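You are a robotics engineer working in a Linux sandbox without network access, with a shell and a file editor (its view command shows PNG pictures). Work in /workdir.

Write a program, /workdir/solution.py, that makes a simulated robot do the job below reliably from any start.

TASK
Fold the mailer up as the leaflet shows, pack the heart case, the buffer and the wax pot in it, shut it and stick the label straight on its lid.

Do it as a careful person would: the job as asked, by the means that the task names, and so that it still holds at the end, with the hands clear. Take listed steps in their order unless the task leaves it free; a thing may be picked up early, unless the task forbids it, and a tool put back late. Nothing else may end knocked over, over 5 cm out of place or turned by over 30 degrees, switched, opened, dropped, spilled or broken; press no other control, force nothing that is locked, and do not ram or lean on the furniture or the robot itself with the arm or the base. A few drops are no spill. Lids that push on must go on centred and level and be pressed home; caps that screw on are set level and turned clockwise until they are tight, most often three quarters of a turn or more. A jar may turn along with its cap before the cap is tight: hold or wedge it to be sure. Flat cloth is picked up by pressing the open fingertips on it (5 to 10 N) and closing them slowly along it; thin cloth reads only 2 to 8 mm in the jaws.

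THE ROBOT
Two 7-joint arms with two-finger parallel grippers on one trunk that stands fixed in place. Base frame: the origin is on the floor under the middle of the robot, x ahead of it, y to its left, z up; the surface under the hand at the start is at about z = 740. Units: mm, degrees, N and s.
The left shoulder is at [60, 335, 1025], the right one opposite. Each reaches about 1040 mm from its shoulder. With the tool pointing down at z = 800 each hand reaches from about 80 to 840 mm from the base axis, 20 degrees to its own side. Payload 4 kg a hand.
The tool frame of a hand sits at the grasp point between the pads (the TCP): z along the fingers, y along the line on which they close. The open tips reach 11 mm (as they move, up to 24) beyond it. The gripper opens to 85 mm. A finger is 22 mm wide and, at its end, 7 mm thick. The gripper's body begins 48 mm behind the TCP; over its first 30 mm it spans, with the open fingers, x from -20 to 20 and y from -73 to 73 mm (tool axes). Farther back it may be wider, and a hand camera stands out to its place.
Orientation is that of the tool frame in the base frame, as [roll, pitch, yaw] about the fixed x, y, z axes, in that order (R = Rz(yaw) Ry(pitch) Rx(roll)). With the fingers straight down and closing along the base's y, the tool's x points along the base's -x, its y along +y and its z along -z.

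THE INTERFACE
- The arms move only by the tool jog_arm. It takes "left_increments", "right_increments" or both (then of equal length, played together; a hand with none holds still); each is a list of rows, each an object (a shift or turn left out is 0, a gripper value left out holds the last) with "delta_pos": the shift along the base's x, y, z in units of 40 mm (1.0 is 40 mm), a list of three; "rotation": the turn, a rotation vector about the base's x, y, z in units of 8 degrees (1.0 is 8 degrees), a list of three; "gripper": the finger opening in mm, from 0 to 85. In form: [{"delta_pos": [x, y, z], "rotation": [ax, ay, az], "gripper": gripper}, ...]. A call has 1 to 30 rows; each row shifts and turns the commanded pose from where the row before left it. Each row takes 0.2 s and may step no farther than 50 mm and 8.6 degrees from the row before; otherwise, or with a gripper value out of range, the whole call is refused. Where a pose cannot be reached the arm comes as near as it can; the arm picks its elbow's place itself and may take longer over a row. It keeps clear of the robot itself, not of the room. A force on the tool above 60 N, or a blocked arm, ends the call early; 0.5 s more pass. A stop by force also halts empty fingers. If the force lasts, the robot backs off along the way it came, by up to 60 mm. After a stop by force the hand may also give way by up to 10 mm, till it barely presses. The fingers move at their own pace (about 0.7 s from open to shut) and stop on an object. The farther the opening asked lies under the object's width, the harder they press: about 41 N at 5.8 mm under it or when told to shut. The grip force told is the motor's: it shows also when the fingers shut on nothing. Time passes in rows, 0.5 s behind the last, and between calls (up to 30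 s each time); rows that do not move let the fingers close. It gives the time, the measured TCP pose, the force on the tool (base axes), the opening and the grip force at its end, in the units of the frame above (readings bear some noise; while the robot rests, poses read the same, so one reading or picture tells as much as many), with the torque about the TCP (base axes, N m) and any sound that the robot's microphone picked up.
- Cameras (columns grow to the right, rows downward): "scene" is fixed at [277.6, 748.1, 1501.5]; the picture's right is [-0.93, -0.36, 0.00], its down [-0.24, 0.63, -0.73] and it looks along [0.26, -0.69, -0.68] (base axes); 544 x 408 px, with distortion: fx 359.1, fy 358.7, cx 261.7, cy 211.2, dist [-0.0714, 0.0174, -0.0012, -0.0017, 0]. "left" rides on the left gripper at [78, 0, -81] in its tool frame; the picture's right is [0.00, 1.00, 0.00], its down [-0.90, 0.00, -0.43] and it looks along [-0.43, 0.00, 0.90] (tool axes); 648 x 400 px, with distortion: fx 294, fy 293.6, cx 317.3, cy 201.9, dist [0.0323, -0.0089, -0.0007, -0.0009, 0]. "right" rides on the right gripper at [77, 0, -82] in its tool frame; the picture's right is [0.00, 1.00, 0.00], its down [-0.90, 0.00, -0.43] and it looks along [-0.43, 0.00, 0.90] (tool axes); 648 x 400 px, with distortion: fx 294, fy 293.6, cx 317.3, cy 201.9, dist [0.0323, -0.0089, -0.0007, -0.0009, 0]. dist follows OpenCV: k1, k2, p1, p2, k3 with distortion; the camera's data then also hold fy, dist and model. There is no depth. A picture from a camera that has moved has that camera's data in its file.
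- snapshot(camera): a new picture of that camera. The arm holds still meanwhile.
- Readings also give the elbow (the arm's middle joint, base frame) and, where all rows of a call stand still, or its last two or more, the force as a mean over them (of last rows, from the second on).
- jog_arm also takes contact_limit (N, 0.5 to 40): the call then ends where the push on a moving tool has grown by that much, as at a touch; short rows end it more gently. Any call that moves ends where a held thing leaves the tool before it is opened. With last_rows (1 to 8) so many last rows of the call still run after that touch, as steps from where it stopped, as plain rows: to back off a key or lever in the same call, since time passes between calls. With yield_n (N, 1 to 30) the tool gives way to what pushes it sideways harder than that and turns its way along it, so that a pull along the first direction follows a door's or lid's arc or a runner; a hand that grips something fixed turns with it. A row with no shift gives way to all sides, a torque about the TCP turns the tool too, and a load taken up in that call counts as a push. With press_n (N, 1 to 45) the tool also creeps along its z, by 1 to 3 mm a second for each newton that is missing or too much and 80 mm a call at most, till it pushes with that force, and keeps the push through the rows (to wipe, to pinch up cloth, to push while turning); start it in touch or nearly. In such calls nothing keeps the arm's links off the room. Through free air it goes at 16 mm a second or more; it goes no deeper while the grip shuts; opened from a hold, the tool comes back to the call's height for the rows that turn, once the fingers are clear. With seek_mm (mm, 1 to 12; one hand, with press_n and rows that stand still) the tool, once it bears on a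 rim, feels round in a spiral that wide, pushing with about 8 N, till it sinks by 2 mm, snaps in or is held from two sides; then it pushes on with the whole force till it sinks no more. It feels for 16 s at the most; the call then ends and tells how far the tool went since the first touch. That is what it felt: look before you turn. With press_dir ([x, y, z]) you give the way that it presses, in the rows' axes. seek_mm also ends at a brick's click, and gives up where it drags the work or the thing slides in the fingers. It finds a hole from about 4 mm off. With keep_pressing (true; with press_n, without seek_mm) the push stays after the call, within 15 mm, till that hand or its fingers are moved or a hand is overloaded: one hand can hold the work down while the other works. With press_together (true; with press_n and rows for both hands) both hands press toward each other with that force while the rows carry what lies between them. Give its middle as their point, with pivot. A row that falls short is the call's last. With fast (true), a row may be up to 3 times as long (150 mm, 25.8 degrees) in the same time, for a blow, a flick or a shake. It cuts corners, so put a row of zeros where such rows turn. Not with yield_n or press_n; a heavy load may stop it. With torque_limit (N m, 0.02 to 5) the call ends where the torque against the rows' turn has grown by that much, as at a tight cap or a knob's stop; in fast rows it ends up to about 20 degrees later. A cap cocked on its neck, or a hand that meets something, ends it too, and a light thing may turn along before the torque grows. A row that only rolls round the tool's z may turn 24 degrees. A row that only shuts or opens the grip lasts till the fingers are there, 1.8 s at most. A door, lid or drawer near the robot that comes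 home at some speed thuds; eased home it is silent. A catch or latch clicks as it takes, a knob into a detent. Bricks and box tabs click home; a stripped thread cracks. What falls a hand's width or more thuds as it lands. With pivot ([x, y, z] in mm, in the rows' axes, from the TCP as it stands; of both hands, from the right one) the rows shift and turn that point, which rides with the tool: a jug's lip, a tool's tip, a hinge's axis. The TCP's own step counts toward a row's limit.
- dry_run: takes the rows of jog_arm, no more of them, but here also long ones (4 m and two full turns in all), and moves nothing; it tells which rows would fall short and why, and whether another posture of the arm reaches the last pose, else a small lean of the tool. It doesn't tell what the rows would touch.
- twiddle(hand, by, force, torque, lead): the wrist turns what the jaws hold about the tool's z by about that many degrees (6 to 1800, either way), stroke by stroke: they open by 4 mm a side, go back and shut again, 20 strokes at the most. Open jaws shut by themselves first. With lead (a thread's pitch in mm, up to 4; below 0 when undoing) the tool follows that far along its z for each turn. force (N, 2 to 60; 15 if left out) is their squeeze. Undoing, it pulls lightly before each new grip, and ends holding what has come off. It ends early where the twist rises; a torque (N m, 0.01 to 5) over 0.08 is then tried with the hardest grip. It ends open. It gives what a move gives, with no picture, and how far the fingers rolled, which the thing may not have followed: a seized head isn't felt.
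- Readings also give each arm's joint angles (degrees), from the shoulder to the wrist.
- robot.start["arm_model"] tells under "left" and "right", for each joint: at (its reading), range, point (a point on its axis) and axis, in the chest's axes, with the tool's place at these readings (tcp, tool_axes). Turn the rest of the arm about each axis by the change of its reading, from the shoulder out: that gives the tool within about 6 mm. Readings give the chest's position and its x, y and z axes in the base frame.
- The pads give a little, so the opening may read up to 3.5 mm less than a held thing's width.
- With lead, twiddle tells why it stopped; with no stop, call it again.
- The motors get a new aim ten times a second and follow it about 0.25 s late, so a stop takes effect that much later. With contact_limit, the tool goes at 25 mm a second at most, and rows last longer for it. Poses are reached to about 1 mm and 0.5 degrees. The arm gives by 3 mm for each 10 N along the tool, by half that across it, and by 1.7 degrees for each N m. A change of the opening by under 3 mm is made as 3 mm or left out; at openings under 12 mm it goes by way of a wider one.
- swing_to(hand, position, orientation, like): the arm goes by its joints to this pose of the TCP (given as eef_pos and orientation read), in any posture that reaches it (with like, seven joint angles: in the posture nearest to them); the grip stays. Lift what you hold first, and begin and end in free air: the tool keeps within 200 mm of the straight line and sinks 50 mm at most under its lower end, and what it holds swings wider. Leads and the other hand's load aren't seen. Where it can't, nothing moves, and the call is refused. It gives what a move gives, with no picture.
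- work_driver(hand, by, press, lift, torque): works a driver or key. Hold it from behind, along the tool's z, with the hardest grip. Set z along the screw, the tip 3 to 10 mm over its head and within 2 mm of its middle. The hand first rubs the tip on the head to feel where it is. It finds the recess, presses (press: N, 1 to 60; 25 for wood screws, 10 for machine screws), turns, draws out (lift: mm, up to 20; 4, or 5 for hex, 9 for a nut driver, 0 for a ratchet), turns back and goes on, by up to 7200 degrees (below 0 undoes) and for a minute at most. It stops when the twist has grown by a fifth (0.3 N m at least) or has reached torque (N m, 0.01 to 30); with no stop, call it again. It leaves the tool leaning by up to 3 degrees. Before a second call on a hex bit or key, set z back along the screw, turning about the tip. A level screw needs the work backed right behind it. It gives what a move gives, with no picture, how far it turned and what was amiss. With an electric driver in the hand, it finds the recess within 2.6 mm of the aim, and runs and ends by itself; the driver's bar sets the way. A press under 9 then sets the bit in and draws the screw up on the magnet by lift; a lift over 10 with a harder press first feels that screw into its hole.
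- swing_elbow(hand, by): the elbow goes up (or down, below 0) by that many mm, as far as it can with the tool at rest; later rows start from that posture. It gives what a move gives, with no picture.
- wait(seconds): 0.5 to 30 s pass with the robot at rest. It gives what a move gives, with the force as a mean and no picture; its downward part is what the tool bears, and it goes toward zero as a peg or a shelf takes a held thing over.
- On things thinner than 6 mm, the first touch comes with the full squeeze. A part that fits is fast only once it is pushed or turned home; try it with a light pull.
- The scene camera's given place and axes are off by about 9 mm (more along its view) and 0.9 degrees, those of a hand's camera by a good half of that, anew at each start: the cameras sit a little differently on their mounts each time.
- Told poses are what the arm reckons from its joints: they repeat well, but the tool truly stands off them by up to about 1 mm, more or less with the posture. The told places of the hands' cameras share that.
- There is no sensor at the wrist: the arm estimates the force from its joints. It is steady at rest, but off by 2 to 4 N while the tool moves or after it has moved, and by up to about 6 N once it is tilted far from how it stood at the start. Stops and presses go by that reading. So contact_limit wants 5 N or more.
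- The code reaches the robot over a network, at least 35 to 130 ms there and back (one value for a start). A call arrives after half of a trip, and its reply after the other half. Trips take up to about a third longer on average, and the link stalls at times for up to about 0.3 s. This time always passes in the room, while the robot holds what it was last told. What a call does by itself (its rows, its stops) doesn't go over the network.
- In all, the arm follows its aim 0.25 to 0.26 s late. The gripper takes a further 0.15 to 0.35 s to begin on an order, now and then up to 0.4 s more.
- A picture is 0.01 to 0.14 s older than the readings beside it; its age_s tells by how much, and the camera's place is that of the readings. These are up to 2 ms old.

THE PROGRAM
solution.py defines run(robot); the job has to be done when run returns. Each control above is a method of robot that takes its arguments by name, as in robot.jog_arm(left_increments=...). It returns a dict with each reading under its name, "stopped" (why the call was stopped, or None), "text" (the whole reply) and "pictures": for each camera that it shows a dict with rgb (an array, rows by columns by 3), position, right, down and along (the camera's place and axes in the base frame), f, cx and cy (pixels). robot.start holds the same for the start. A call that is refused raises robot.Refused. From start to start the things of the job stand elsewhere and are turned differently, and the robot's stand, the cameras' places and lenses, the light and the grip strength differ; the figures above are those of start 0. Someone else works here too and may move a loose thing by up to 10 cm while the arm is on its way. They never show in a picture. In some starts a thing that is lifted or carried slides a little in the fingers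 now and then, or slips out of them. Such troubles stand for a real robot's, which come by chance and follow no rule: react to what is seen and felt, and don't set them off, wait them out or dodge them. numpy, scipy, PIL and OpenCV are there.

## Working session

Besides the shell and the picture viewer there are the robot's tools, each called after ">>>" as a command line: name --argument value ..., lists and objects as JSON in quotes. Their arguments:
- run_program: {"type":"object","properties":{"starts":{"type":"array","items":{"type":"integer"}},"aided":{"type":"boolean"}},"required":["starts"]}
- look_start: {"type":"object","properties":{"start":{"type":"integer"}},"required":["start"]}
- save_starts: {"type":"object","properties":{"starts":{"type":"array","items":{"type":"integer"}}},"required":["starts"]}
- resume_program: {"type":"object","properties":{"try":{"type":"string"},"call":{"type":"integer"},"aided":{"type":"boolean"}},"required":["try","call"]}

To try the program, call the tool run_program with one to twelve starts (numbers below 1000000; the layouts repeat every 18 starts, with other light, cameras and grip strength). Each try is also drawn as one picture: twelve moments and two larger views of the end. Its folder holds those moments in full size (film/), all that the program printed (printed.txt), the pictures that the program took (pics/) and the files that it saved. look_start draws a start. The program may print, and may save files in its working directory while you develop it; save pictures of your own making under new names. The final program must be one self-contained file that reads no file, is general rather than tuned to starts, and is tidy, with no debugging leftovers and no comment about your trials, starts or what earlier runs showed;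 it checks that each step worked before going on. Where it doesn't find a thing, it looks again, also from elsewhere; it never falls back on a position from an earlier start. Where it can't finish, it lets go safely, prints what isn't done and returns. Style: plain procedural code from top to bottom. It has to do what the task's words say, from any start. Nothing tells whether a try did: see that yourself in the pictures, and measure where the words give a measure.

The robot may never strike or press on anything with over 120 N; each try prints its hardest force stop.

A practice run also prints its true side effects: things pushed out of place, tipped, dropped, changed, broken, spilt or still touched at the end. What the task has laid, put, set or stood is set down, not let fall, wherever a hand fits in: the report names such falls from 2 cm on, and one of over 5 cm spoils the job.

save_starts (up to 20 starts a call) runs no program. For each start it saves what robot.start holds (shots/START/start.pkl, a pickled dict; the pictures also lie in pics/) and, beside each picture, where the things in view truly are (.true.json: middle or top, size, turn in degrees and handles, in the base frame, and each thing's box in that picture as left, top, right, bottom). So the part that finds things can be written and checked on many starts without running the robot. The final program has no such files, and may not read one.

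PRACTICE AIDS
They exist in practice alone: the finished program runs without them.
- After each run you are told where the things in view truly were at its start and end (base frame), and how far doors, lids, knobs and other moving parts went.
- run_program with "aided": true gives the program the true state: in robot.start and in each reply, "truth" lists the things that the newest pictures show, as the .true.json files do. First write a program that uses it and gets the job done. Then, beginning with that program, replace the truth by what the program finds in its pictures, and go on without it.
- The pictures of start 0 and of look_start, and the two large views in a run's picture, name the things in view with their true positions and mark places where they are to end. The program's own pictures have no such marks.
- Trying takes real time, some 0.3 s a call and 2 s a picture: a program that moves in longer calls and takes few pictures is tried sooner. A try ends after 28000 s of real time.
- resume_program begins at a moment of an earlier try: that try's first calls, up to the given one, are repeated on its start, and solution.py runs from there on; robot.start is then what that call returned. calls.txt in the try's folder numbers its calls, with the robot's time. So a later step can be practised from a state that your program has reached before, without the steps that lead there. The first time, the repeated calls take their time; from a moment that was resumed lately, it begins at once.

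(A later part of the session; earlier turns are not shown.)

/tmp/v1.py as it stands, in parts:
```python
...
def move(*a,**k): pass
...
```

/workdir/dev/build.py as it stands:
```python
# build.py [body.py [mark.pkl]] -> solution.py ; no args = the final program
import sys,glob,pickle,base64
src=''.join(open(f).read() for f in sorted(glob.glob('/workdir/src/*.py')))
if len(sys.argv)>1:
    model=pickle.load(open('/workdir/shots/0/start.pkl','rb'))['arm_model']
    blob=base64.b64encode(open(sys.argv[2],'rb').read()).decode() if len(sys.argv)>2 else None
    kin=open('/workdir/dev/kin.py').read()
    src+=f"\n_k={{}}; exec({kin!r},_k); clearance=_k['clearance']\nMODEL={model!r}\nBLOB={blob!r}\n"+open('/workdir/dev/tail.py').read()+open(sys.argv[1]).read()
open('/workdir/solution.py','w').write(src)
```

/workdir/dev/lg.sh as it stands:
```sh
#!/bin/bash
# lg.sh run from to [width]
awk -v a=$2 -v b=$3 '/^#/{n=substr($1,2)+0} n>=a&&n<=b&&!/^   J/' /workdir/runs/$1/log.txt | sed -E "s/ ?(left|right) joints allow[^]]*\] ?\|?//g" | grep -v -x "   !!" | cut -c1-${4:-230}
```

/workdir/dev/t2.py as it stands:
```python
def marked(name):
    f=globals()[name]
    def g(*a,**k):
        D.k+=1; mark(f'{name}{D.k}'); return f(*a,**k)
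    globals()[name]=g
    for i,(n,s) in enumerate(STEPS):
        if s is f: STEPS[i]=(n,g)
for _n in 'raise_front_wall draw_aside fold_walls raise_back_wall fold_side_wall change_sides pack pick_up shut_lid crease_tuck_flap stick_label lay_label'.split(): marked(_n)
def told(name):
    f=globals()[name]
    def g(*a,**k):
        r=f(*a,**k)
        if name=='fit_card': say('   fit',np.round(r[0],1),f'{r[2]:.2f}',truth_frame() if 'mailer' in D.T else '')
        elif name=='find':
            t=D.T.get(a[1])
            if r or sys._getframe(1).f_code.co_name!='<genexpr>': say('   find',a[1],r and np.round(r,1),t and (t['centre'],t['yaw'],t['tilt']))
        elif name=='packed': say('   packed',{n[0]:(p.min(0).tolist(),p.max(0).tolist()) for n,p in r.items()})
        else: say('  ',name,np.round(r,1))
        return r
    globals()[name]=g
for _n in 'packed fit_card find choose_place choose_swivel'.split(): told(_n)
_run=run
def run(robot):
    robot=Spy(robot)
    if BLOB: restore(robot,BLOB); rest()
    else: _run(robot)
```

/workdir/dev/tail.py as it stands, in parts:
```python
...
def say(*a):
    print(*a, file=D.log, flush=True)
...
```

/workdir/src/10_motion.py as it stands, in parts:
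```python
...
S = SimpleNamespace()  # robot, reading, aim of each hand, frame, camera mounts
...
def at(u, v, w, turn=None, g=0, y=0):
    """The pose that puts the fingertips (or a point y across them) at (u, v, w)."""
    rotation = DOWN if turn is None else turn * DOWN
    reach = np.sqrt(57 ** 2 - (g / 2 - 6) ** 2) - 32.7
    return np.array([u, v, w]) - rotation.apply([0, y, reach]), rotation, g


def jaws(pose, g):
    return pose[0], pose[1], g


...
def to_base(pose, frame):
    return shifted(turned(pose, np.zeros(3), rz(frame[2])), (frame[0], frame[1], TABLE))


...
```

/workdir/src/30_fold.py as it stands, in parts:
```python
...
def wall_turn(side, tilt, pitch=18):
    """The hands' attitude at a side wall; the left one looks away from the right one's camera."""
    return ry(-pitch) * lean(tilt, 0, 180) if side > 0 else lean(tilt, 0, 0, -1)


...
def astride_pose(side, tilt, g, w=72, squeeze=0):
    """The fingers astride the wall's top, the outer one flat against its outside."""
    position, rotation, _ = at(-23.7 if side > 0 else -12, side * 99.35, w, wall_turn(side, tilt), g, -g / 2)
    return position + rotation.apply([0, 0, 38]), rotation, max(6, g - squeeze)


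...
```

>>> run_program --starts '[23,24,25,26]' --aided true

```text
start 23: the program ran to its end; ended at 434 s after 216 calls; force stops 0; side effects: none; picture: runs/071_start23/film.png
truly, at the start (base frame, mm): mailer middle [488.0, 28.0, 741.0], turned -68.0 degrees; heart case middle [530.0, 355.0, 748.0], turned -172.0 degrees; mailer inside top [492.0, 30.0, 743.0], turned -68.0 degrees; buffer middle [654.0, 406.0, 748.0], turned -48.0 degrees; wax pot middle [362.0, 319.0, 748.0], turned -11.0 degrees; label middle [629.0, -342.0, 815.0], turned -52.0 degrees; mailer left inner wall middle [408.0, 230.0, 741.0], turned to 0.0 degrees (shut 90.0, open 0.0); mailer left wall top middle [423.0, 193.0, 741.0], turned to 0.0 degrees (shut 90.0, open 0.0); mailer left back ear middle [532.0, 176.0, 741.0], turned to 0.0 degrees (shut 90.0, open 0.0); mailer front wall middle [398.0, -7.0, 741.0], turned to -0.0 degrees (shut 90.0, open 0.0); mailer left lid wing middle [623.0, 206.0, 741.0], turned to 0.0 degrees (shut 90.0, open 0.0); mailer left outer wall middle [438.0, 155.0, 741.0], turned to -0.0 degrees (shut 90.0, open 0.0); mailer right front ear middle [444.0, -120.0, 741.0], turned to -0.0 degrees (shut 90.0, open 0.0); brass hook middle [627.0, 615.0, 774.0], turned -90.0 degrees; mailer left front ear middle [355.0, 106.0, 741.0], turned to -0.0 degrees (shut 90.0, open 0.0); brass upright middle [645.0, 670.0, 847.0], turned -90.0 degrees
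truly, at the end (base frame, mm): mailer middle [442.0, 30.0, 741.0], turned -90.0 degrees; label middle [442.0, 8.0, 816.0], turned -90.0 degrees; mailer left wall top middle [442.0, 125.0, 817.0], turned to 89.0 degrees (shut 90.0, open 0.0); mailer lid middle [443.0, 30.0, 814.0], turned to 91.5 degrees (shut 90.0, open 0.0); mailer right wall top middle [443.0, -65.0, 816.0], turned to 93.1 degrees (shut 90.0, open 0.0); mailer right lid wing middle [445.0, -52.0, 787.0], turned to 99.8 degrees (shut 90.0, open 0.0); mailer left lid wing middle [444.0, 113.0, 786.0], turned to 98.3 degrees (shut 90.0, open 0.0); mailer left outer wall middle [442.0, 128.0, 779.0], turned to 89.6 degrees (shut 90.0, open 0.0); mailer right inner wall middle [443.0, -62.0, 779.0], turned to 86.3 degrees (shut 90.0, open 0.0); mailer left inner wall middle [442.0, 121.0, 780.0], turned to 90.4 degrees (shut 90.0, open 0.0); mailer right front ear middle [410.0, -65.0, 778.0], turned to 89.5 degrees (shut 90.0, open 0.0); mailer front wall middle [383.0, 30.0, 779.0], turned to 89.4 degrees (shut 90.0, open 0.0); mailer tuck flap middle [386.0, 30.0, 778.0], turned to 88.2 degrees (shut 90.0, open 0.0); mailer right outer wall middle [443.0, -69.0, 779.0], turned to 89.7 degrees (shut 90.0, open 0.0); mailer back wall middle [501.0, 30.0, 779.0], turned to 90.8 degrees (shut 90.0, open 0.0); label feeder middle [658.0, -319.0, 777.0], turned -52.0 degrees
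truly, parts that move: mailer left inner wall turns from 90 (shut) to 0 (open) degrees: 0 at the start, 0 to 110.7 on the way, 90.4 at the end; mailer left wall top turns from 90 (shut) to 0 (open) degrees: 0 at the start, 0 to 99.5 on the way, 89 at the end; mailer left back ear turns from 90 (shut) to 0 (open) degrees: 0 at the start, 0 to 159.3 on the way, 89.5 at the end; mailer front wall turns from 90 (shut) to 0 (open) degrees: -0 at the start, -0 to 152 on the way, 89.4 at the end; mailer left lid wing turns from 90 (shut) to 0 (open) degrees: 0 at the start, -0.1 to 172 on the way, 98.3 at the end; mailer left outer wall turns from 90 (shut) to 0 (open) degrees: -0 at the start, -0 to 90.3 on the way, 89.6 at the end; mailer right front ear turns from 90 (shut) to 0 (open) degrees: -0 at the start, -47.2 to 153.7 on the way, 89.5 at the end; mailer left front ear turns from 90 (shut) to 0 (open) degrees: -0 at the start, -47.2 to 154.8 on the way, 89.5 at the end
The mailer is folded, packed, shut and labelled.

start 24: the program ran to its end; ended at 74 s after 41 calls; force stops 0; side effects: none; picture: runs/071_start24/film.png
truly, at the start (base frame, mm): mailer middle [562.0, -5.0, 741.0], turned -98.0 degrees; heart case middle [580.0, 424.0, 748.0], turned 111.0 degrees; mailer inside top [566.0, -5.0, 743.0], turned -98.0 degrees; buffer middle [694.0, 470.0, 748.0], turned 170.0 degrees; wax pot middle [478.0, 242.0, 748.0], turned 52.0 degrees; label middle [740.0, -331.0, 815.0], turned -60.0 degrees; mailer left inner wall middle [593.0, 210.0, 741.0], turned to 0.0 degrees (shut 90.0, open 0.0); mailer left front ear middle [485.0, 129.0, 741.0], turned to -0.0 degrees (shut 90.0, open 0.0); mailer left wall top middle [587.0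, 170.0, 741.0], turned to 0.0 degrees (shut 90.0, open 0.0); mailer right front ear middle [450.0, -111.0, 741.0], turned to -0.0 degrees (shut 90.0, open 0.0); mailer left outer wall middle [581.0, 130.0, 741.0], turned to -0.0 degrees (shut 90.0, open 0.0); mailer right outer wall middle [542.0, -139.0, 741.0], turned to -0.0 degrees (shut 90.0, open 0.0); mailer right wall top middle [536.0, -180.0, 741.0], turned to 0.0 degrees (shut 90.0, open 0.0); mailer right inner wall middle [531.0, -220.0, 741.0], turned to 0.0 degrees (shut 90.0, open 0.0); mailer front wall middle [466.0, 9.0, 741.0], turned to 0.0 degrees (shut 90.0, open 0.0); mailer right back ear middle [638.0, -139.0, 741.0], turned to 0.0 degrees (shut 90.0, open 0.0)
truly, at the end (base frame, mm): mailer middle [516.0, 23.0, 742.0], turned -86.0 degrees; heart case middle [580.0, 424.0, 748.0], turned 111.0 degrees; mailer inside top [520.0, 23.0, 743.0], turned -86.0 degrees; buffer middle [694.0, 470.0, 748.0], turned 170.0 degrees; label middle [740.0, -331.0, 815.0], turned -60.0 degrees; mailer left back ear middle [601.0, 151.0, 742.0], turned to 0.6 degrees (shut 90.0, open 0.0); mailer left lid wing middle [697.0, 152.0, 742.0], turned to 0.0 degrees (shut 90.0, open 0.0); mailer right front ear middle [458.0, -102.0, 777.0], turned to -12.8 degrees (shut 90.0, open 0.0); mailer front wall middle [455.0, 19.0, 779.0], turned to 86.8 degrees (shut 90.0, open 0.0); mailer left wall top middle [502.0, 200.0, 742.0], turned to 0.1 degrees (shut 90.0, open 0.0); mailer left outer wall middle [505.0, 159.0, 742.0], turned to 0.2 degrees (shut 90.0, open 0.0); mailer left inner wall middle [499.0, 240.0, 742.0], turned to 0.2 degrees (shut 90.0, open 0.0); mailer right outer wall middle [526.0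, -112.0, 742.0], turned to 0.4 degrees (shut 90.0, open 0.0); mailer back wall middle [612.0, 30.0, 742.0], turned to -0.2 degrees (shut 90.0, open 0.0); mailer lid middle [706.0, 38.0, 742.0], turned to -0.0 degrees (shut 90.0, open 0.0); mailer right wall top middle [529.0, -153.0, 742.0], turned to 1.1 degrees (shut 90.0, open 0.0)
truly, parts that move: mailer left inner wall turns from 90 (shut) to 0 (open) degrees: 0 at the start, 0 to 0.2 on the way, 0.2 at the end; mailer left front ear turns from 90 (shut) to 0 (open) degrees: -0 at the start, -28 to -0 on the way, -12.7 at the end; mailer left wall top turns from 90 (shut) to 0 (open) degrees: 0 at the start, 0 to 0.1 on the way, 0.1 at the end; mailer right front ear turns from 90 (shut) to 0 (open) degrees: -0 at the start, -28 to -0 on the way, -12.8 at the end; mailer left outer wall turns from 90 (shut) to 0 (open) degrees: -0 at the start, -0.1 to 0.2 on the way, 0.2 at the end; mailer right outer wall turns from 90 (shut) to 0 (open) degrees: -0 at the start, -0 to 7.6 on the way, 0.4 at the end; mailer right wall top turns from 90 (shut) to 0 (open) degrees: 0 at the start, -0.2 to 2.3 on the way, 1.1 at the end; mailer right inner wall turns from 90 (shut) to 0 (open) degrees: 0 at the start, 0 to 1 on the way, 1 at the end
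Stopped, because the back wall is not in the fingers. Not done: fold the mailer, pack it, shut it, label it.

start 25: the program ran to its end; ended at 154 s after 87 calls; force stops 0; side effects: pk box left dust is still touched; pk box right side is still touched; pk box right inner is still touched; picture: runs/071_start25/film.png
truly, at the start (base frame, mm): mailer middle [548.0, -105.0, 741.0], turned -71.0 degrees; heart case middle [576.0, 352.0, 748.0], turned -28.0 degrees; mailer inside top [552.0, -104.0, 743.0], turned -71.0 degrees; buffer middle [800.0, 145.0, 748.0], turned -54.0 degrees; wax pot middle [762.0, 273.0, 748.0], turned -68.0 degrees; label middle [677.0, -445.0, 815.0], turned -103.0 degrees; mailer left inner wall middle [479.0, 101.0, 741.0], turned to 0.0 degrees (shut 90.0, open 0.0); mailer front wall middle [457.0, -136.0, 741.0], turned to -0.0 degrees (shut 90.0, open 0.0); mailer right front ear middle [496.0, -251.0, 741.0], turned to -0.0 degrees (shut 90.0, open 0.0); mailer left wall top middle [491.0, 62.0, 741.0], turned to 0.0 degrees (shut 90.0, open 0.0); mailer left outer wall middle [505.0, 24.0, 741.0], turned to -0.0 degrees (shut 90.0, open 0.0); mailer right outer wall middle [591.0, -234.0, 741.0], turned to -0.0 degrees (shut 90.0, open 0.0); mailer left back ear middle [599.0, 40.0, 741.0], turned to 0.0 degrees (shut 90.0, open 0.0); mailer left front ear middle [419.0, -20.0, 741.0], turned to -0.0 degrees (shut 90.0, open 0.0); mailer right wall top middle [604.0, -273.0, 741.0], turned to 0.0 degrees (shut 90.0, open 0.0); mailer right inner wall middle [617.0, -311.0, 741.0], turned to 0.0 degrees (shut 90.0, open 0.0)
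truly, at the end (base frame, mm): mailer middle [494.0, -62.0, 833.0], turned -81.0 degrees; mailer inside top [498.0, -61.0, 834.0], turned -81.0 degrees; buffer middle [692.0, 193.0, 748.0], turned -52.0 degrees; label middle [677.0, -445.0, 815.0], turned -103.0 degrees; mailer right wall top middle [513.0, -121.0, 939.0], turned to 56.1 degrees (shut 90.0, open 0.0); mailer right outer wall middle [511.0, -138.0, 904.0], turned to 89.3 degrees (shut 90.0, open 0.0); mailer right inner wall middle [508.0, -119.0, 903.0], turned to 104.2 degrees (shut 90.0, open 0.0); mailer right front ear middle [474.0, -139.0, 908.0], turned to 89.4 degrees (shut 90.0, open 0.0); mailer left lid wing middle [563.0, 102.0, 902.0], turned to 1.6 degrees (shut 90.0, open 0.0); mailer right back ear middle [549.0, -130.0, 900.0], turned to 89.4 degrees (shut 90.0, open 0.0); mailer left back ear middle [542.0, 70.0, 813.0], turned to 0.2 degrees (shut 90.0, open 0.0); mailer front wall middle [433.0, -55.0, 874.0], turned to 82.9 degrees (shut 90.0, open 0.0); mailer right lid wing middle [598.0, -109.0, 986.0], turned to -0.0 degrees (shut 90.0, open 0.0); mailer back wall middle [560.0, -41.0, 860.0], turned to 80.4 degrees (shut 90.0, open 0.0); mailer left wall top middle [468.0, 101.0, 770.0], turned to 1.6 degrees (shut 90.0, open 0.0); mailer left outer wall middle [474.0, 63.0, 784.0], turned to 1.8 degrees (shut 90.0, open 0.0)
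truly, parts that move: mailer left inner wall turns from 90 (shut) to 0 (open) degrees: 0 at the start, 0 to 1.1 on the way, 1.1 at the end; mailer front wall turns from 90 (shut) to 0 (open) degrees: -0 at the start, -0 to 148.3 on the way, 82.9 at the end; mailer right front ear turns from 90 (shut) to 0 (open) degrees: -0 at the start, -32.3 to 153.2 on the way, 89.4 at the end; mailer left wall top turns from 90 (shut) to 0 (open) degrees: 0 at the start, 0 to 2.7 on the way, 1.6 at the end; mailer left outer wall turns from 90 (shut) to 0 (open) degrees: -0 at the start, -0 to 2.4 on the way, 1.8 at the end; mailer right outer wall turns from 90 (shut) to 0 (open) degrees: -0 at the start, -0 to 90.4 on the way, 89.3 at the end; mailer left back ear turns from 90 (shut) to 0 (open) degrees: 0 at the start, 0 to 1.3 on the way, 0.2 at the end; mailer left front ear turns from 90 (shut) to 0 (open) degrees: -0 at the start, -32.3 to -0 on the way, -14.6 at the end
Stopped, because the tabs of the right wall have not clicked home. Not done: fold the mailer, pack it, shut it, label it.

start 26: the program ran to its end; ended at 421 s after 216 calls; force stops 0; side effects: none; picture: runs/071_start26/film.png
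truly, at the start (base frame, mm): mailer middle [560.0, -95.0, 741.0], turned -80.0 degrees; heart case middle [574.0, 363.0, 748.0], turned 50.0 degrees; mailer inside top [564.0, -95.0, 743.0], turned -80.0 degrees; buffer middle [732.0, 261.0, 748.0], turned -151.0 degrees; wax pot middle [448.0, 279.0, 748.0], turned -90.0 degrees; label middle [744.0, -374.0, 815.0], turned -116.0 degrees; mailer right front ear middle [488.0, -231.0, 741.0], turned to -0.0 degrees (shut 90.0, open 0.0); mailer left inner wall middle [523.0, 119.0, 741.0], turned to 0.0 degrees (shut 90.0, open 0.0); mailer right outer wall middle [584.0, -229.0, 741.0], turned to -0.0 degrees (shut 90.0, open 0.0); mailer front wall middle [466.0, -112.0, 741.0], turned to -0.0 degrees (shut 90.0, open 0.0); mailer right wall top middle [591.0, -269.0, 741.0], turned to 0.0 degrees (shut 90.0, open 0.0); mailer left wall top middle [530.0, 79.0, 741.0], turned to 0.0 degrees (shut 90.0, open 0.0); mailer right inner wall middle [598.0, -309.0, 741.0], turned to 0.0 degrees (shut 90.0, open 0.0); mailer left outer wall middle [537.0, 39.0, 741.0], turned to -0.0 degrees (shut 90.0, open 0.0); mailer right back ear middle [675.0, -198.0, 741.0], turned to 0.0 degrees (shut 90.0, open 0.0); mailer left front ear middle [446.0, 8.0, 741.0], turned to -0.0 degrees (shut 90.0, open 0.0)
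truly, at the end (base frame, mm): label middle [517.0, -32.0, 816.0], turned -85.0 degrees; mailer lid middle [515.0, -10.0, 814.0], turned to 91.5 degrees (shut 90.0, open 0.0); mailer left wall top middle [508.0, 85.0, 817.0], turned to 85.8 degrees (shut 90.0, open 0.0); mailer right wall top middle [522.0, -105.0, 816.0], turned to 93.8 degrees (shut 90.0, open 0.0); mailer right lid wing middle [522.0, -80.0, 792.0], turned to 126.0 degrees (shut 90.0, open 0.0); mailer front wall middle [456.0, -14.0, 779.0], turned to 89.4 degrees (shut 90.0, open 0.0); mailer tuck flap middle [459.0, -14.0, 778.0], turned to 88.2 degrees (shut 90.0, open 0.0); mailer left lid wing middle [511.0, 72.0, 787.0], turned to 100.0 degrees (shut 90.0, open 0.0); mailer right front ear middle [489.0, -107.0, 778.0], turned to 89.5 degrees (shut 90.0, open 0.0); mailer left outer wall middle [508.0, 89.0, 779.0], turned to 89.7 degrees (shut 90.0, open 0.0); mailer right inner wall middle [521.0, -101.0, 779.0], turned to 85.6 degrees (shut 90.0, open 0.0); mailer left inner wall middle [508.0, 81.0, 780.0], turned to 93.7 degrees (shut 90.0, open 0.0); mailer right outer wall middle [522.0, -108.0, 779.0], turned to 89.7 degrees (shut 90.0, open 0.0); mailer back wall middle [573.0, -6.0, 779.0], turned to 90.8 degrees (shut 90.0, open 0.0)
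truly, parts that move: mailer right front ear turns from 90 (shut) to 0 (open) degrees: -0 at the start, -38.8 to 154.9 on the way, 89.5 at the end; mailer left inner wall turns from 90 (shut) to 0 (open) degrees: 0 at the start, 0 to 105.4 on the way, 93.7 at the end; mailer right outer wall turns from 90 (shut) to 0 (open) degrees: -0 at the start, -0 to 90.4 on the way, 89.7 at the end; mailer front wall turns from 90 (shut) to 0 (open) degrees: -0 at the start, -0 to 149.8 on the way, 89.4 at the end; mailer right wall top turns from 90 (shut) to 0 (open) degrees: 0 at the start, -0.2 to 95.1 on the way, 93.8 at the end; mailer left wall top turns from 90 (shut) to 0 (open) degrees: 0 at the start, 0 to 99.4 on the way, 85.8 at the end; mailer right inner wall turns from 90 (shut) to 0 (open) degrees: 0 at the start, 0 to 112 on the way, 85.6 at the end; mailer left outer wall turns from 90 (shut) to 0 (open) degrees: -0 at the start, -0 to 90.3 on the way, 89.7 at the end
The mailer is folded, packed, shut and labelled.
```

```bash
cd /workdir && dev/lg.sh 071_start24 18 45 260
```

```text
#18 t31 raise_front_wall: L[44.4,120.5,199.9] g0.0 F[0,0,0] |[562,-5,741]-8/0 
#19 pic right refit
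   fit [561.3  -3.6  -8.4] 0.93 (562.0, -5.0, -8.0)
#20 t33 raise_front_wall: L[45.2,41.6,15.8] g0.0 F[-1,0,1] R[-155.9,0.7,11.6] g50.4 F[0,-1,1] |[562,-5,741]-8/0 
#21 pic left refit
   fit [562.4  -3.6  -8.7] 1.00 (562.0, -5.0, -8.0)
#22 t35 crease_front_wall: L[41.2,41.7,6.2] g0.0 F[3,-2,27] R[-153.6,0.5,0.3] g50.4 F[0,0,4] |[562,-5,741]-8/0 
#23 t36 crease_front_wall: R[-146.5,0.6,0.4] g50.1 F[-11,-2,3] |[562,-5,741]-8/0 
#24 t38 crease_front_wall: R[-145.0,-1.8,4.9] g50.4 F[-10,-2,2] |[563,-5,741]-8/0 fw=7
#25 t43 crease_front_wall: L[43.2,42.3,6.1] g0.0 F[5,-2,25] R[-19.9,2.9,33.1] g50.1 F[-9,0,10] |[565,-6,741]-7/0 fw=147 lfe=-27 rfe=-27
#26 t51 crease_front_wall: |[565,-6,741]-7/0 
#27 t52 crease_front_wall: R[-90.8,0.0,65.9] g54.3 F[1,-1,-2] |[565,-6,741]-7/0 fw=87 lfe=-13 rfe=-13
#28 t56 raise_front_wall: L[45.5,130.0,119.6] g0.0 F[3,0,0] R[-63.4,-59.4,209.6] g85.2 F[1,0,0] |[564,-5,741]-6/0 
#29 pic right refit
   fit [564.3  -4.3  -6.6] 1.00 (564.0, -5.0, -6.0)
#30 t58 raise_front_wall: R[-63.2,-28.6,43.9] g72.4 F[1,-1,1] |[564,-5,741]-6/0 
#31 t59 raise_front_wall: R[-60.2,-28.6,41.6] g2.9 F[1,0,-1] |[564,-5,742]-7/0 fw=90
MARK fold_walls3 31
#32 t60 slide_mailer: R[-60.4,-28.8,43.9] g2.9 F[1,-1,-2] |[563,-5,743]-7/1 
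#33 t61 slide_mailer: R[-59.8,-28.5,42.0] g2.9 F[0,-3,-1] |[516,29,742]4/0 
MARK raise_back_wall4 33
#34 t63 raise_back_wall: L[137.3,149.3,93.3] g36.0 F[-1,0,1] R[-60.4,-45.8,74.8] g2.9 F[0,1,-3] |[516,25,769]4/11 row=5 rwt=2
#35 t64 raise_back_wall: L[117.8,73.5,68.5] g36.0 F[5,4,2] R[-62.3,-48.8,73.1] g3.2 F[-3,-3,0] |[514,20,766]3/10 lbe=-3
#36 t66 raise_back_wall: L[117.7,72.5,68.5] g0.0 F[6,3,2] |[512,20,769]3/10 fw=92 lbe=12
#37 t67 let_go: L[117.1,71.7,68.4] g14.0 F[5,3,2] R[-63.5,-48.8,72.9] g3.2 F[-4,-5,0] |[512,20,766]4/10 fw=90
#38 t69 let_go: L[132.6,133.7,148.2] g14.0 F[2,-1,1] R[-60.2,-45.8,74.9] g2.9 F[-2,-1,-2] |[516,25,769]4/10 lbe=1
#39 t70 let_go: R[-60.1,-45.7,67.0] g2.9 F[0,0,0] |[516,24,763]4/10 row=8
   !! stopped in row 2 (right hand): the force on the tool changed by as much as was asked; the commanded pose now lies on the row's line, as far along as the tool got
#40 t72 let_go: R[-60.2,-45.5,66.9] g16.8 F[0,1,-1] |[516,23,742]4/0 fw=87 row=0
#41 t74 let_go: R[-60.2,-77.9,189.5] g16.8 F[0,0,-2] |[516,23,742]4/0 
```

```bash
cd /workdir && dev/lg.sh 071_start25 36 90 260
```

```text
#36 t63 crease_front_wall: R[-17.4,1.9,31.1] g51.2 F[-7,0,9] gap24/187 |[553,-106,741]21/0 fw=148 lfe=-32 rfe=-32
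#37 t65 crease_front_wall: R[-91.4,0.4,65.6] g54.4 F[0,0,-2] |[553,-106,741]21/0 fw=87 lfe=-15 rfe=-15
#38 t69 raise_front_wall: L[45.3,130.5,120.3] g0.0 F[0,0,1] R[-62.9,-60.0,209.1] g85.3 F[0,-1,-1] |[551,-105,742]21/0 
#39 pic right refit
   fit [ 550.4 -105.    20.7] 0.93 (551.0, -105.0, 21.0)
#40 t70 raise_front_wall: R[-63.1,-29.3,42.8] g72.5 F[0,0,-1] |[551,-105,742]21/0 
#41 t72 raise_front_wall: R[-60.9,-29.3,40.9] g2.7 F[0,2,-2] |[549,-106,742]20/0 fw=90
MARK fold_walls4 41
#42 t73 slide_mailer: R[-60.7,-29.4,43.1] g2.7 F[1,1,-2] |[549,-106,743]20/1 
#43 t75 slide_mailer: R[-60.0,-29.8,41.3] g2.7 F[0,1,-2] |[502,-36,742]4/0 
MARK raise_back_wall5 43
#44 t77 raise_back_wall: L[137.0,150.1,92.2] g35.9 F[1,0,2] R[-60.6,-47.2,74.2] g2.7 F[0,0,-1] |[502,-43,784]4/17 row=8 rwt=4
#45 t78 raise_back_wall: L[114.1,70.8,68.0] g35.9 F[1,1,1] |[502,-43,784]4/17 
#46 t80 raise_back_wall: L[113.8,69.4,67.8] g3.1 F[1,0,1] |[502,-43,784]4/17 
#47 t84 raise_back_wall: L[58.9,80.6,56.7] g3.1 F[2,0,2] R[-60.2,-29.6,42.3] g2.7 F[1,-3,0] |[502,-36,742]4/0 bw=89 row=0
#48 t84 raise_back_wall: L[58.9,80.3,56.6] g3.1 F[1,0,10] |[502,-36,742]4/0 
#49 t86 raise_back_wall: R[-60.3,-30.2,43.9] g44.1 F[0,0,-1] |[502,-36,742]4/0 fw=87
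#50 t89 raise_back_wall: R[-31.3,-130.1,189.9] g84.8 F[0,1,-2] |[502,-36,742]4/0 
#51 pic right refit
   fit [500.2 -38.    4.4] 0.71 (502.0, -36.0, 4.0)
#52 t91 fold_ears: R[-95.2,-133.2,15.7] g0.0 F[1,1,-1] |[502,-36,742]4/0 rwt=1
#53 t96 fold_ears: R[-35.0,-63.9,15.8] g0.0 F[2,0,1] |[501,-35,741]3/0 fw=82 rfe=153
#54 t98 fold_ears: R[-22.0,-182.3,49.4] g0.0 F[3,1,0] |[501,-35,741]3/0 rfe=85
#55 t100 fold_ears: R[92.0,-133.0,15.6] g0.0 F[1,0,-1] |[501,-35,741]3/0 
#56 t106 fold_ears: L[59.4,81.5,55.8] g3.1 F[1,2,9] R[31.4,-63.6,15.5] g0.0 F[0,-1,0] |[502,-35,741]4/0 rbe=157
#57 t108 fold_ears: R[18.3,-182.3,49.5] g0.0 F[1,2,-1] |[502,-35,741]4/0 rbe=87
MARK fold_side_wall6 57
#58 t109 fold_side_wall: L[58.5,89.8,63.0] g3.1 F[0,-1,2] R[-13.3,-274.6,15.1] g0.0 F[1,0,0] |[501,-32,757]4/6 low=2 lwt=3
#59 t110 fold_side_wall: R[-13.5,-228.0,14.9] g0.0 F[1,1,-1] |[502,-32,758]4/6 
#60 t111 fold_side_wall: L[59.7,81.3,55.7] g3.1 F[1,3,6] R[-13.3,-218.1,35.3] g0.0 F[2,-1,-1] |[502,-35,741]4/0 low=0 lwt=1 riw=8 row=17 rwt=9
#61 t114 fold_side_wall: R[-13.0,-93.8,121.8] g0.0 F[1,-2,-1] |[502,-35,742]4/0 rbe=90 rfe=90 riw=5 row=90 rwt=6
#62 t116 fold_side_wall: R[-13.4,-82.9,74.7] g62.4 F[1,0,3] |[502,-35,741]3/0 riw=18 rwt=63
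#63 t117 fold_side_wall: R[-13.1,-81.9,58.9] g48.7 F[1,0,1] |[502,-36,741]3/0 riw=53 rwt=65
#64 t118 fold_side_wall: L[59.6,80.3,55.4] g3.1 F[1,2,7] R[-13.1,-91.6,29.8] g36.8 F[-1,-3,0] |[502,-36,741]4/0 riw=97
#65 t120 fold_side_wall: R[-13.6,-93.1,31.1] g28.8 F[0,-3,-1] |[502,-36,742]3/0 riw=103 rwt=62
#66 t121 fold_side_wall: R[-13.0,-93.5,31.6] g23.1 F[0,-4,0] |[502,-36,741]4/0 riw=108
#67 t122 fold_side_wall: R[-13.3,-95.7,31.9] g14.7 F[0,-2,0] |[502,-36,741]4/0 riw=116 rwt=60
#68 t123 fold_side_wall: R[-13.2,-95.6,32.4] g11.1 F[1,-2,0] |[502,-35,742]4/0 riw=119
#69 t125 fold_side_wall: R[-13.5,-95.2,32.4] g9.2 F[0,-1,-1] |[502,-35,741]3/0 
#70 t127 latch_side_wall: R[-10.9,-95.4,5.8] g9.2 F[-6,-7,30] |[502,-35,741]4/0 riw=111 rwt=68
#71 t129 latch_side_wall: R[-11.2,-95.0,7.1] g13.2 F[-1,0,0] |[502,-35,741]3/0 riw=114 rwt=64
#72 t130 latch_side_wall: R[-14.0,-94.6,39.2] g13.7 F[1,1,-4] |[503,-37,744]4/1 riw=117 rwt=56
#73 t131 latch_side_wall: R[-13.7,-96.3,38.9] g9.7 F[-2,-4,-2] |[503,-37,744]4/1 riw=120 rwt=59
#74 t134 latch_side_wall: R[-10.9,-95.5,5.4] g9.2 F[-7,-7,36] |[503,-35,741]4/0 riw=108 rwt=72
#75 t136 latch_side_wall: R[-11.3,-95.6,6.7] g13.2 F[0,0,1] |[503,-36,741]4/0 riw=111 rwt=67
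#76 t137 latch_side_wall: R[-14.3,-94.3,38.3] g13.7 F[0,-1,-2] |[503,-38,745]4/2 low=2 riw=115 rwt=59
#77 t138 latch_side_wall: R[-14.0,-96.2,38.4] g10.1 F[-1,-2,-1] |[503,-38,745]4/2 riw=119
#78 t141 latch_side_wall: R[-10.4,-95.3,4.7] g9.2 F[-8,-9,40] |[504,-35,741]4/0 low=0 riw=103 rwt=77
#79 t143 latch_side_wall: R[-10.1,-96.0,6.4] g12.8 F[-1,0,1] |[504,-35,741]4/0 riw=107 rwt=73
#80 t144 latch_side_wall: R[-13.5,-94.4,38.6] g13.7 F[1,0,-4] |[503,-38,746]4/2 low=2 riw=112 rwt=62
#81 t145 latch_side_wall: R[-13.8,-96.3,38.1] g9.7 F[0,-2,-3] |[503,-37,745]4/2 riw=116
#82 t146 let_go: L[59.9,80.1,54.9] g3.1 F[1,0,3] |[503,-37,745]4/2 
   !! stopped in row 1 (left hand): the force on the tool changed by as much as was asked; the commanded pose now lies on the row's line, as far along as the tool got
#83 t147 let_go: L[59.0,79.9,53.9] g16.8 F[1,-1,1] |[503,-37,746]4/2 low=0
#84 t149 let_go: L[58.1,147.5,132.6] g16.8 F[-1,-1,2] |[503,-37,746]4/1 
#85 t151 let_go: R[-13.1,-96.0,30.8] g9.2 F[-1,0,-1] |[503,-36,741]4/0 bw=84 llw=4
   !! stopped in row 2 (right hand): the force on the tool changed by as much as was asked; the commanded pose now lies on the row's line, as far along as the tool got
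#86 t152 let_go: R[-13.1,-95.9,31.2] g23.1 F[-1,1,-2] |[499,-41,741]7/0 bw=81 llw=2 riw=105 rwt=60
#87 t154 let_go: R[-13.6,-95.4,161.4] g23.9 F[0,0,-2] |[494,-62,833]9/23 rwt=56
```

```bash
cd /workdir && for r in 071_start23 071_start26 070_start1 070_start4 070_start12 070_start3; do echo == $r; grep -E "fold_side_wall|latch_side|click" runs/$r/log.txt | grep -v MARK | sed -E "s/ ?(left|right) joints allow[^]]*\] ?\|?//g; s/\|\[[^ ]* //; s/ t[0-9]+ fold_side_wall//" | awk 'NR>=5 && NR<=16' | cut -c1-150; done
```

```text
== 071_start23
#46: R[-11.9,-82.1,73.6] g62.0 F[0,0,2] rbe=89 riw=12 row=88 rwt=72
#47: R[-11.5,-79.8,59.4] g48.0 F[-2,-1,2] riw=25 rwt=91
#48: R[-11.3,-89.7,30.9] g37.6 F[1,1,2] riw=68
#49: R[-11.9,-90.9,30.7] g29.6 F[0,-1,-1] rbe=91 riw=79 row=90 rwt=86
#50: R[-12.3,-91.9,32.1] g22.0 F[0,-1,0] rbe=93 riw=95 rwt=75
#51: L[59.4,81.6,55.6] g3.2 F[1,-3,4] R[-12.1,-93.1,32.3] g15.2 F[-1,0,0] rbe=90 riw=109 rwt=69
#52: L[59.7,81.2,55.3] g3.2 F[1,-1,9] 
#53: R[-11.4,-93.9,34.0] g11.6 F[-1,2,0] 
#54: L[58.9,80.2,55.6] g2.8 F[1,-3,9] R[-11.7,-94.1,34.0] g9.6 F[-1,2,0] 
#55 t119 latch_side_wall: R[-8.7,-94.1,5.8] g9.2 F[-3,-4,30] fw=88 riw=96 rwt=84
   !! heard: click, click
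#56 t121 latch_side_wall: R[-8.8,-94.7,6.3] g19.6 F[-1,1,2] 
== 071_start26
#46: R[-11.6,-82.6,74.2] g62.4 F[-2,0,2] riw=13 rwt=69
#47: R[-12.1,-81.1,58.4] g48.0 F[-1,2,3] riw=45 rwt=75
#48: L[59.5,80.8,56.2] g3.2 F[2,3,10] R[-11.8,-89.8,30.5] g37.6 F[-1,1,1] riw=84 rwt=77
#49: R[-12.0,-92.8,30.2] g27.2 F[-1,-2,0] riw=92
#50: R[-12.3,-93.4,31.4] g21.2 F[0,-2,0] riw=99 rwt=73
#51: L[59.9,81.3,56.3] g3.2 F[2,2,2] R[-12.0,-94.3,32.9] g14.4 F[-1,0,-1] riw=109 rwt=69
#52: L[59.8,80.1,56.2] g3.2 F[2,3,8] 
#53: R[-12.1,-95.3,33.6] g10.8 F[-2,-2,0] riw=111
#54: R[-11.4,-95.0,33.7] g9.2 F[-2,-3,0] 
#55 t106 latch_side_wall: R[-9.3,-95.0,5.9] g9.2 F[-5,-4,27] riw=100 rwt=80
   !! heard: click, click
#56 t108 latch_side_wall: R[-9.8,-95.1,7.1] g20.0 F[0,2,0] fw=88
== 070_start1
#58: R[-11.9,-81.6,74.6] g62.8 F[1,1,2] riw=19 rwt=63
#59: R[-11.4,-80.5,58.4] g48.3 F[-1,-1,2] riw=53 rwt=66
#60: R[-10.9,-91.3,30.7] g36.3 F[-2,-1,2] riw=97
#61: L[59.0,81.6,54.1] g2.8 F[0,0,2] R[-11.7,-93.0,30.6] g26.9 F[-2,-1,-1] riw=105 rwt=64
#62: L[59.5,81.4,54.1] g3.2 F[-2,2,6] 
#63: R[-12.0,-93.8,31.9] g20.7 F[-1,-1,-3] riw=110 rwt=62
#64: R[-11.9,-94.5,32.2] g14.5 F[-1,-3,-2] riw=117
#65: R[-12.1,-94.4,32.7] g10.3 F[-2,-3,-3] riw=120 rwt=60
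#66: R[-12.0,-94.4,32.7] g9.2 F[-1,-2,-3] 
#67 t120 latch_side_wall: R[-7.7,-94.5,6.6] g9.2 F[-1,-6,26] riw=109 rwt=71
#68 t122 latch_side_wall: R[-7.2,-93.7,7.9] g13.6 F[0,0,1] rwt=67
#69 t124 latch_side_wall: L[58.7,79.7,54.3] g3.2 F[0,0,4] R[-12.0,-94.5,39.6] g13.6 F[-2,0,-1] riw=116 rwt=57
== 070_start4
#60: R[-11.7,-82.4,74.4] g62.7 F[0,-1,3] riw=12 row=88 rwt=71
#61: R[-11.4,-81.0,59.5] g47.9 F[-1,-1,4] riw=34 rwt=84
#62: R[-11.5,-89.5,30.2] g37.6 F[-2,-1,2] rfe=92 riw=72 row=90 rwt=89
#63: R[-11.6,-91.0,30.8] g29.6 F[-2,-2,1] rbe=90 rfe=90 riw=81 rwt=85
#64: R[-11.5,-92.1,32.1] g22.0 F[-1,-3,2] riw=95 rwt=75
#65: L[60.6,83.3,56.4] g3.0 F[0,2,4] R[-11.5,-93.1,32.6] g15.2 F[-2,-1,2] riw=110 rwt=69
#66: L[60.2,82.4,56.4] g2.7 F[1,7,11] 
#67: R[-11.8,-94.3,33.2] g10.6 F[-1,-2,0] rwt=70
#68: L[59.9,81.3,56.4] g2.7 F[1,4,11] R[-11.7,-94.9,34.1] g9.1 F[-1,-2,0] 
#69 t119 latch_side_wall: R[-9.5,-94.8,5.4] g9.1 F[-4,-7,32] fw=88 riw=95 rwt=85
   !! heard: click, click
#70 t121 latch_side_wall: R[-9.9,-95.3,6.3] g19.8 F[-1,-1,2] 
== 070_start12
#46: R[-12.5,-82.0,75.4] g63.3 F[0,1,2] riw=21 rwt=60
#47: R[-12.7,-80.2,59.3] g48.1 F[-1,0,2] riw=57 rwt=64
#48: R[-13.1,-89.5,30.6] g37.4 F[-1,2,1] riw=84 rwt=78
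#49: L[61.0,82.7,57.9] g3.3 F[-2,5,13] R[-13.3,-90.7,31.2] g27.8 F[-2,0,0] riw=92 rwt=76
#50: R[-12.4,-91.7,31.9] g21.8 F[0,1,1] riw=99 rwt=72
#51: R[-12.8,-92.5,32.3] g14.8 F[-2,0,-1] riw=108 rwt=69
#52: R[-12.9,-92.8,32.7] g10.4 F[-2,-1,-2] riw=111
#53: R[-12.5,-92.7,32.9] g9.2 F[-1,2,-2] 
#54 t115 latch_side_wall: R[-9.9,-92.7,5.8] g9.2 F[-4,-6,30] fw=87 riw=99 rwt=81
   !! heard: click, click
#55 t117 latch_side_wall: R[-9.4,-92.3,6.5] g20.4 F[2,1,1] 
#56 t118 latch_side_wall: R[-13.7,-93.4,40.1] g20.4 F[-1,1,-2] 
== 070_start3
#83: R[-13.0,-82.3,74.9] g62.9 F[1,1,3] riw=12 rwt=69
#84: R[-12.8,-80.6,59.7] g48.5 F[0,-2,4] rfe=92 riw=38 rwt=80
#85: R[-12.5,-89.9,30.3] g37.2 F[0,0,1] rfe=90 riw=75 rwt=86
#86: R[-13.0,-91.6,31.2] g26.4 F[-1,-4,1] rbe=90 riw=90 rwt=78
#87: L[59.8,80.8,57.2] g3.1 F[2,0,14] R[-13.1,-92.5,31.8] g21.1 F[0,-3,1] riw=98 rwt=74
#88: L[59.8,81.0,57.2] g3.1 F[3,-2,4] R[-12.8,-93.3,32.7] g14.9 F[1,-1,0] riw=108 rwt=69
#89: L[60.0,81.0,57.1] g3.1 F[2,0,12] 
#90: R[-12.2,-92.0,33.8] g19.7 F[-1,0,2] riw=101
#91: R[-11.8,-94.2,33.5] g9.1 F[0,-2,1] riw=111
#92 t190 latch_side_wall: R[-9.0,-94.2,5.6] g9.1 F[-1,-8,30] fw=88 riw=98 rwt=83
   !! heard: click, click
#93 t191 latch_side_wall: R[-9.2,-93.4,6.3] g19.9 F[-1,-2,4] 
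```

View /workdir/runs/071_start25/film.png

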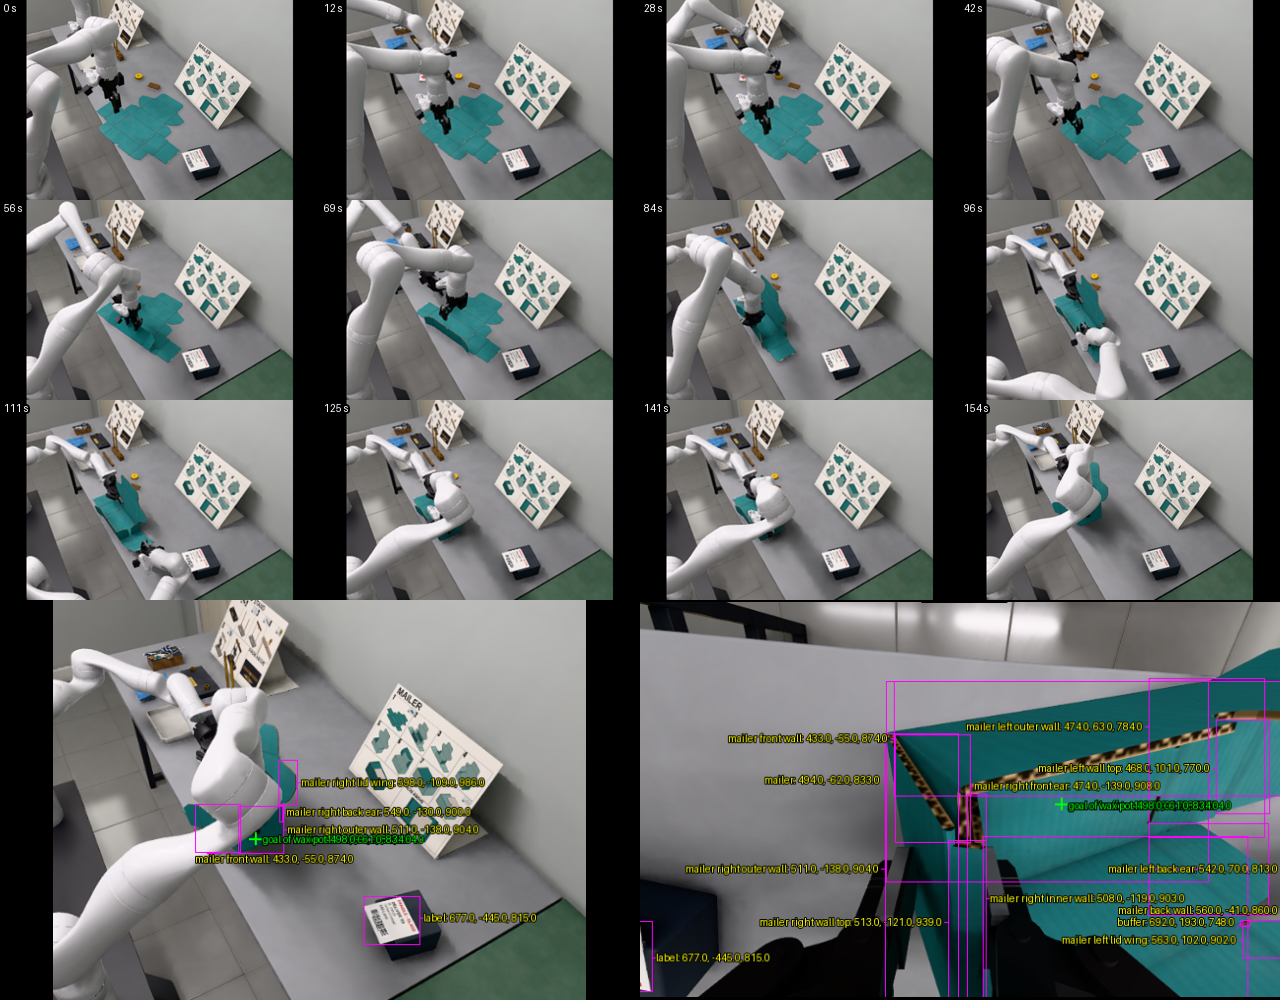

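```bash
cd /workdir && cat > /tmp/x1.py <<'EOF'
def rest():
    S.aim={**S.aim,'right':to_base(astride_pose(-1,0,9.7,squeeze=4),S.frame)}
    up=wall_turn(-1,0)
    def P(w,g): return jaws(at(-12,-94.5,w,up,6),g)
    for w in (24,16,10,4,-2,-9.5): move(right=P(w,6),step=5)
    say('open to 10 under load')
    move(right=P(-9.6,12)); move(right=P(-9.5,12),hold=3)
    move(right=P(-12,12),hold=2)
    move(right=P(-15,12),hold=2)
    move(right=P(-15,6),hold=2)
EOF
cat dev/t2.py /tmp/x1.py > /tmp/body.py && python dev/build.py /tmp/body.py runs/071_start25/mark_fold_side_wall6.pkl
```

```text
(no output)
```

>>> resume_program --try "071_start25" --call 69 --aided true

```text
start 25: the program ran to its end; ended at 138 s after 11 calls; force stops 0; side effects: pk box back is still touched; pk box left back ear is still touched; pk box right side is still touched; pk box right roll is still touched; pk box right inner is still touched; picture: runs/072_start25/film.png
truly, at the start (base frame, mm): mailer middle [548.0, -105.0, 741.0], turned -71.0 degrees; heart case middle [576.0, 352.0, 748.0], turned -28.0 degrees; mailer inside top [552.0, -104.0, 743.0], turned -71.0 degrees; buffer middle [800.0, 145.0, 748.0], turned -54.0 degrees; wax pot middle [762.0, 273.0, 748.0], turned -68.0 degrees; label middle [677.0, -445.0, 815.0], turned -103.0 degrees; mailer left inner wall middle [479.0, 101.0, 741.0], turned to 0.0 degrees (shut 90.0, open 0.0); mailer front wall middle [457.0, -136.0, 741.0], turned to -0.0 degrees (shut 90.0, open 0.0); mailer right front ear middle [496.0, -251.0, 741.0], turned to -0.0 degrees (shut 90.0, open 0.0); mailer left wall top middle [491.0, 62.0, 741.0], turned to 0.0 degrees (shut 90.0, open 0.0); mailer left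 outer wall middle [505.0, 24.0, 741.0], turned to -0.0 degrees (shut 90.0, open 0.0); mailer right outer wall middle [591.0, -234.0, 741.0], turned to -0.0 degrees (shut 90.0, open 0.0); mailer left back ear middle [599.0, 40.0, 741.0], turned to 0.0 degrees (shut 90.0, open 0.0); mailer left front ear middle [419.0, -20.0, 741.0], turned to -0.0 degrees (shut 90.0, open 0.0); mailer right wall top middle [604.0, -273.0, 741.0], turned to 0.0 degrees (shut 90.0, open 0.0); mailer right inner wall middle [617.0, -311.0, 741.0], turned to 0.0 degrees (shut 90.0, open 0.0)
truly, at the end (base frame, mm): mailer middle [502.0, -35.0, 741.0], turned -86.0 degrees; heart case middle [576.0, 352.0, 748.0], turned -28.0 degrees; mailer inside top [506.0, -35.0, 743.0], turned -86.0 degrees; buffer middle [692.0, 193.0, 748.0], turned -52.0 degrees; wax pot middle [738.0, 285.0, 748.0], turned -67.0 degrees; label middle [677.0, -445.0, 815.0], turned -103.0 degrees; mailer right inner wall middle [508.0, -127.0, 779.0], turned to 88.4 degrees (shut 90.0, open 0.0); mailer right outer wall middle [508.0, -133.0, 779.0], turned to 89.7 degrees (shut 90.0, open 0.0); mailer right front ear middle [474.0, -132.0, 779.0], turned to 89.5 degrees (shut 90.0, open 0.0); mailer left back ear middle [553.0, 90.0, 778.0], turned to 1.2 degrees (shut 90.0, open 0.0); mailer right back ear middle [540.0, -128.0, 778.0], turned to 89.5 degrees (shut 90.0, open 0.0); mailer right wall top middle [508.0, -130.0, 816.0], turned to 92.0 degrees (shut 90.0, open 0.0); mailer left lid wing middle [554.0, 83.0, 874.0], turned to 0.1 degrees (shut 90.0, open 0.0); mailer left outer wall middle [494.0, 101.0, 742.0], turned to 0.2 degrees (shut 90.0, open 0.0); mailer back wall middle [561.0, -31.0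, 779.0], turned to 89.7 degrees (shut 90.0, open 0.0); mailer front wall middle [442.0, -39.0, 779.0], turned to 87.8 degrees (shut 90.0, open 0.0)
truly, parts that move: mailer left inner wall turns from 90 (shut) to 0 (open) degrees: 0 at the start, 0 to 1 on the way, 1 at the end; mailer front wall turns from 90 (shut) to 0 (open) degrees: -0 at the start, -0 to 148.3 on the way, 87.8 at the end; mailer right front ear turns from 90 (shut) to 0 (open) degrees: -0 at the start, -32.3 to 153.2 on the way, 89.5 at the end; mailer left wall top turns from 90 (shut) to 0 (open) degrees: 0 at the start, 0 to 2.7 on the way, 1.1 at the end; mailer left outer wall turns from 90 (shut) to 0 (open) degrees: -0 at the start, -0 to 2.4 on the way, 0.2 at the end; mailer right outer wall turns from 90 (shut) to 0 (open) degrees: -0 at the start, -0 to 90.3 on the way, 89.7 at the end; mailer left back ear turns from 90 (shut) to 0 (open) degrees: 0 at the start, 0 to 1.3 on the way, 1.2 at the end; mailer left front ear turns from 90 (shut) to 0 (open) degrees: -0 at the start, -32.3 to -0 on the way, -14.6 at the end
```

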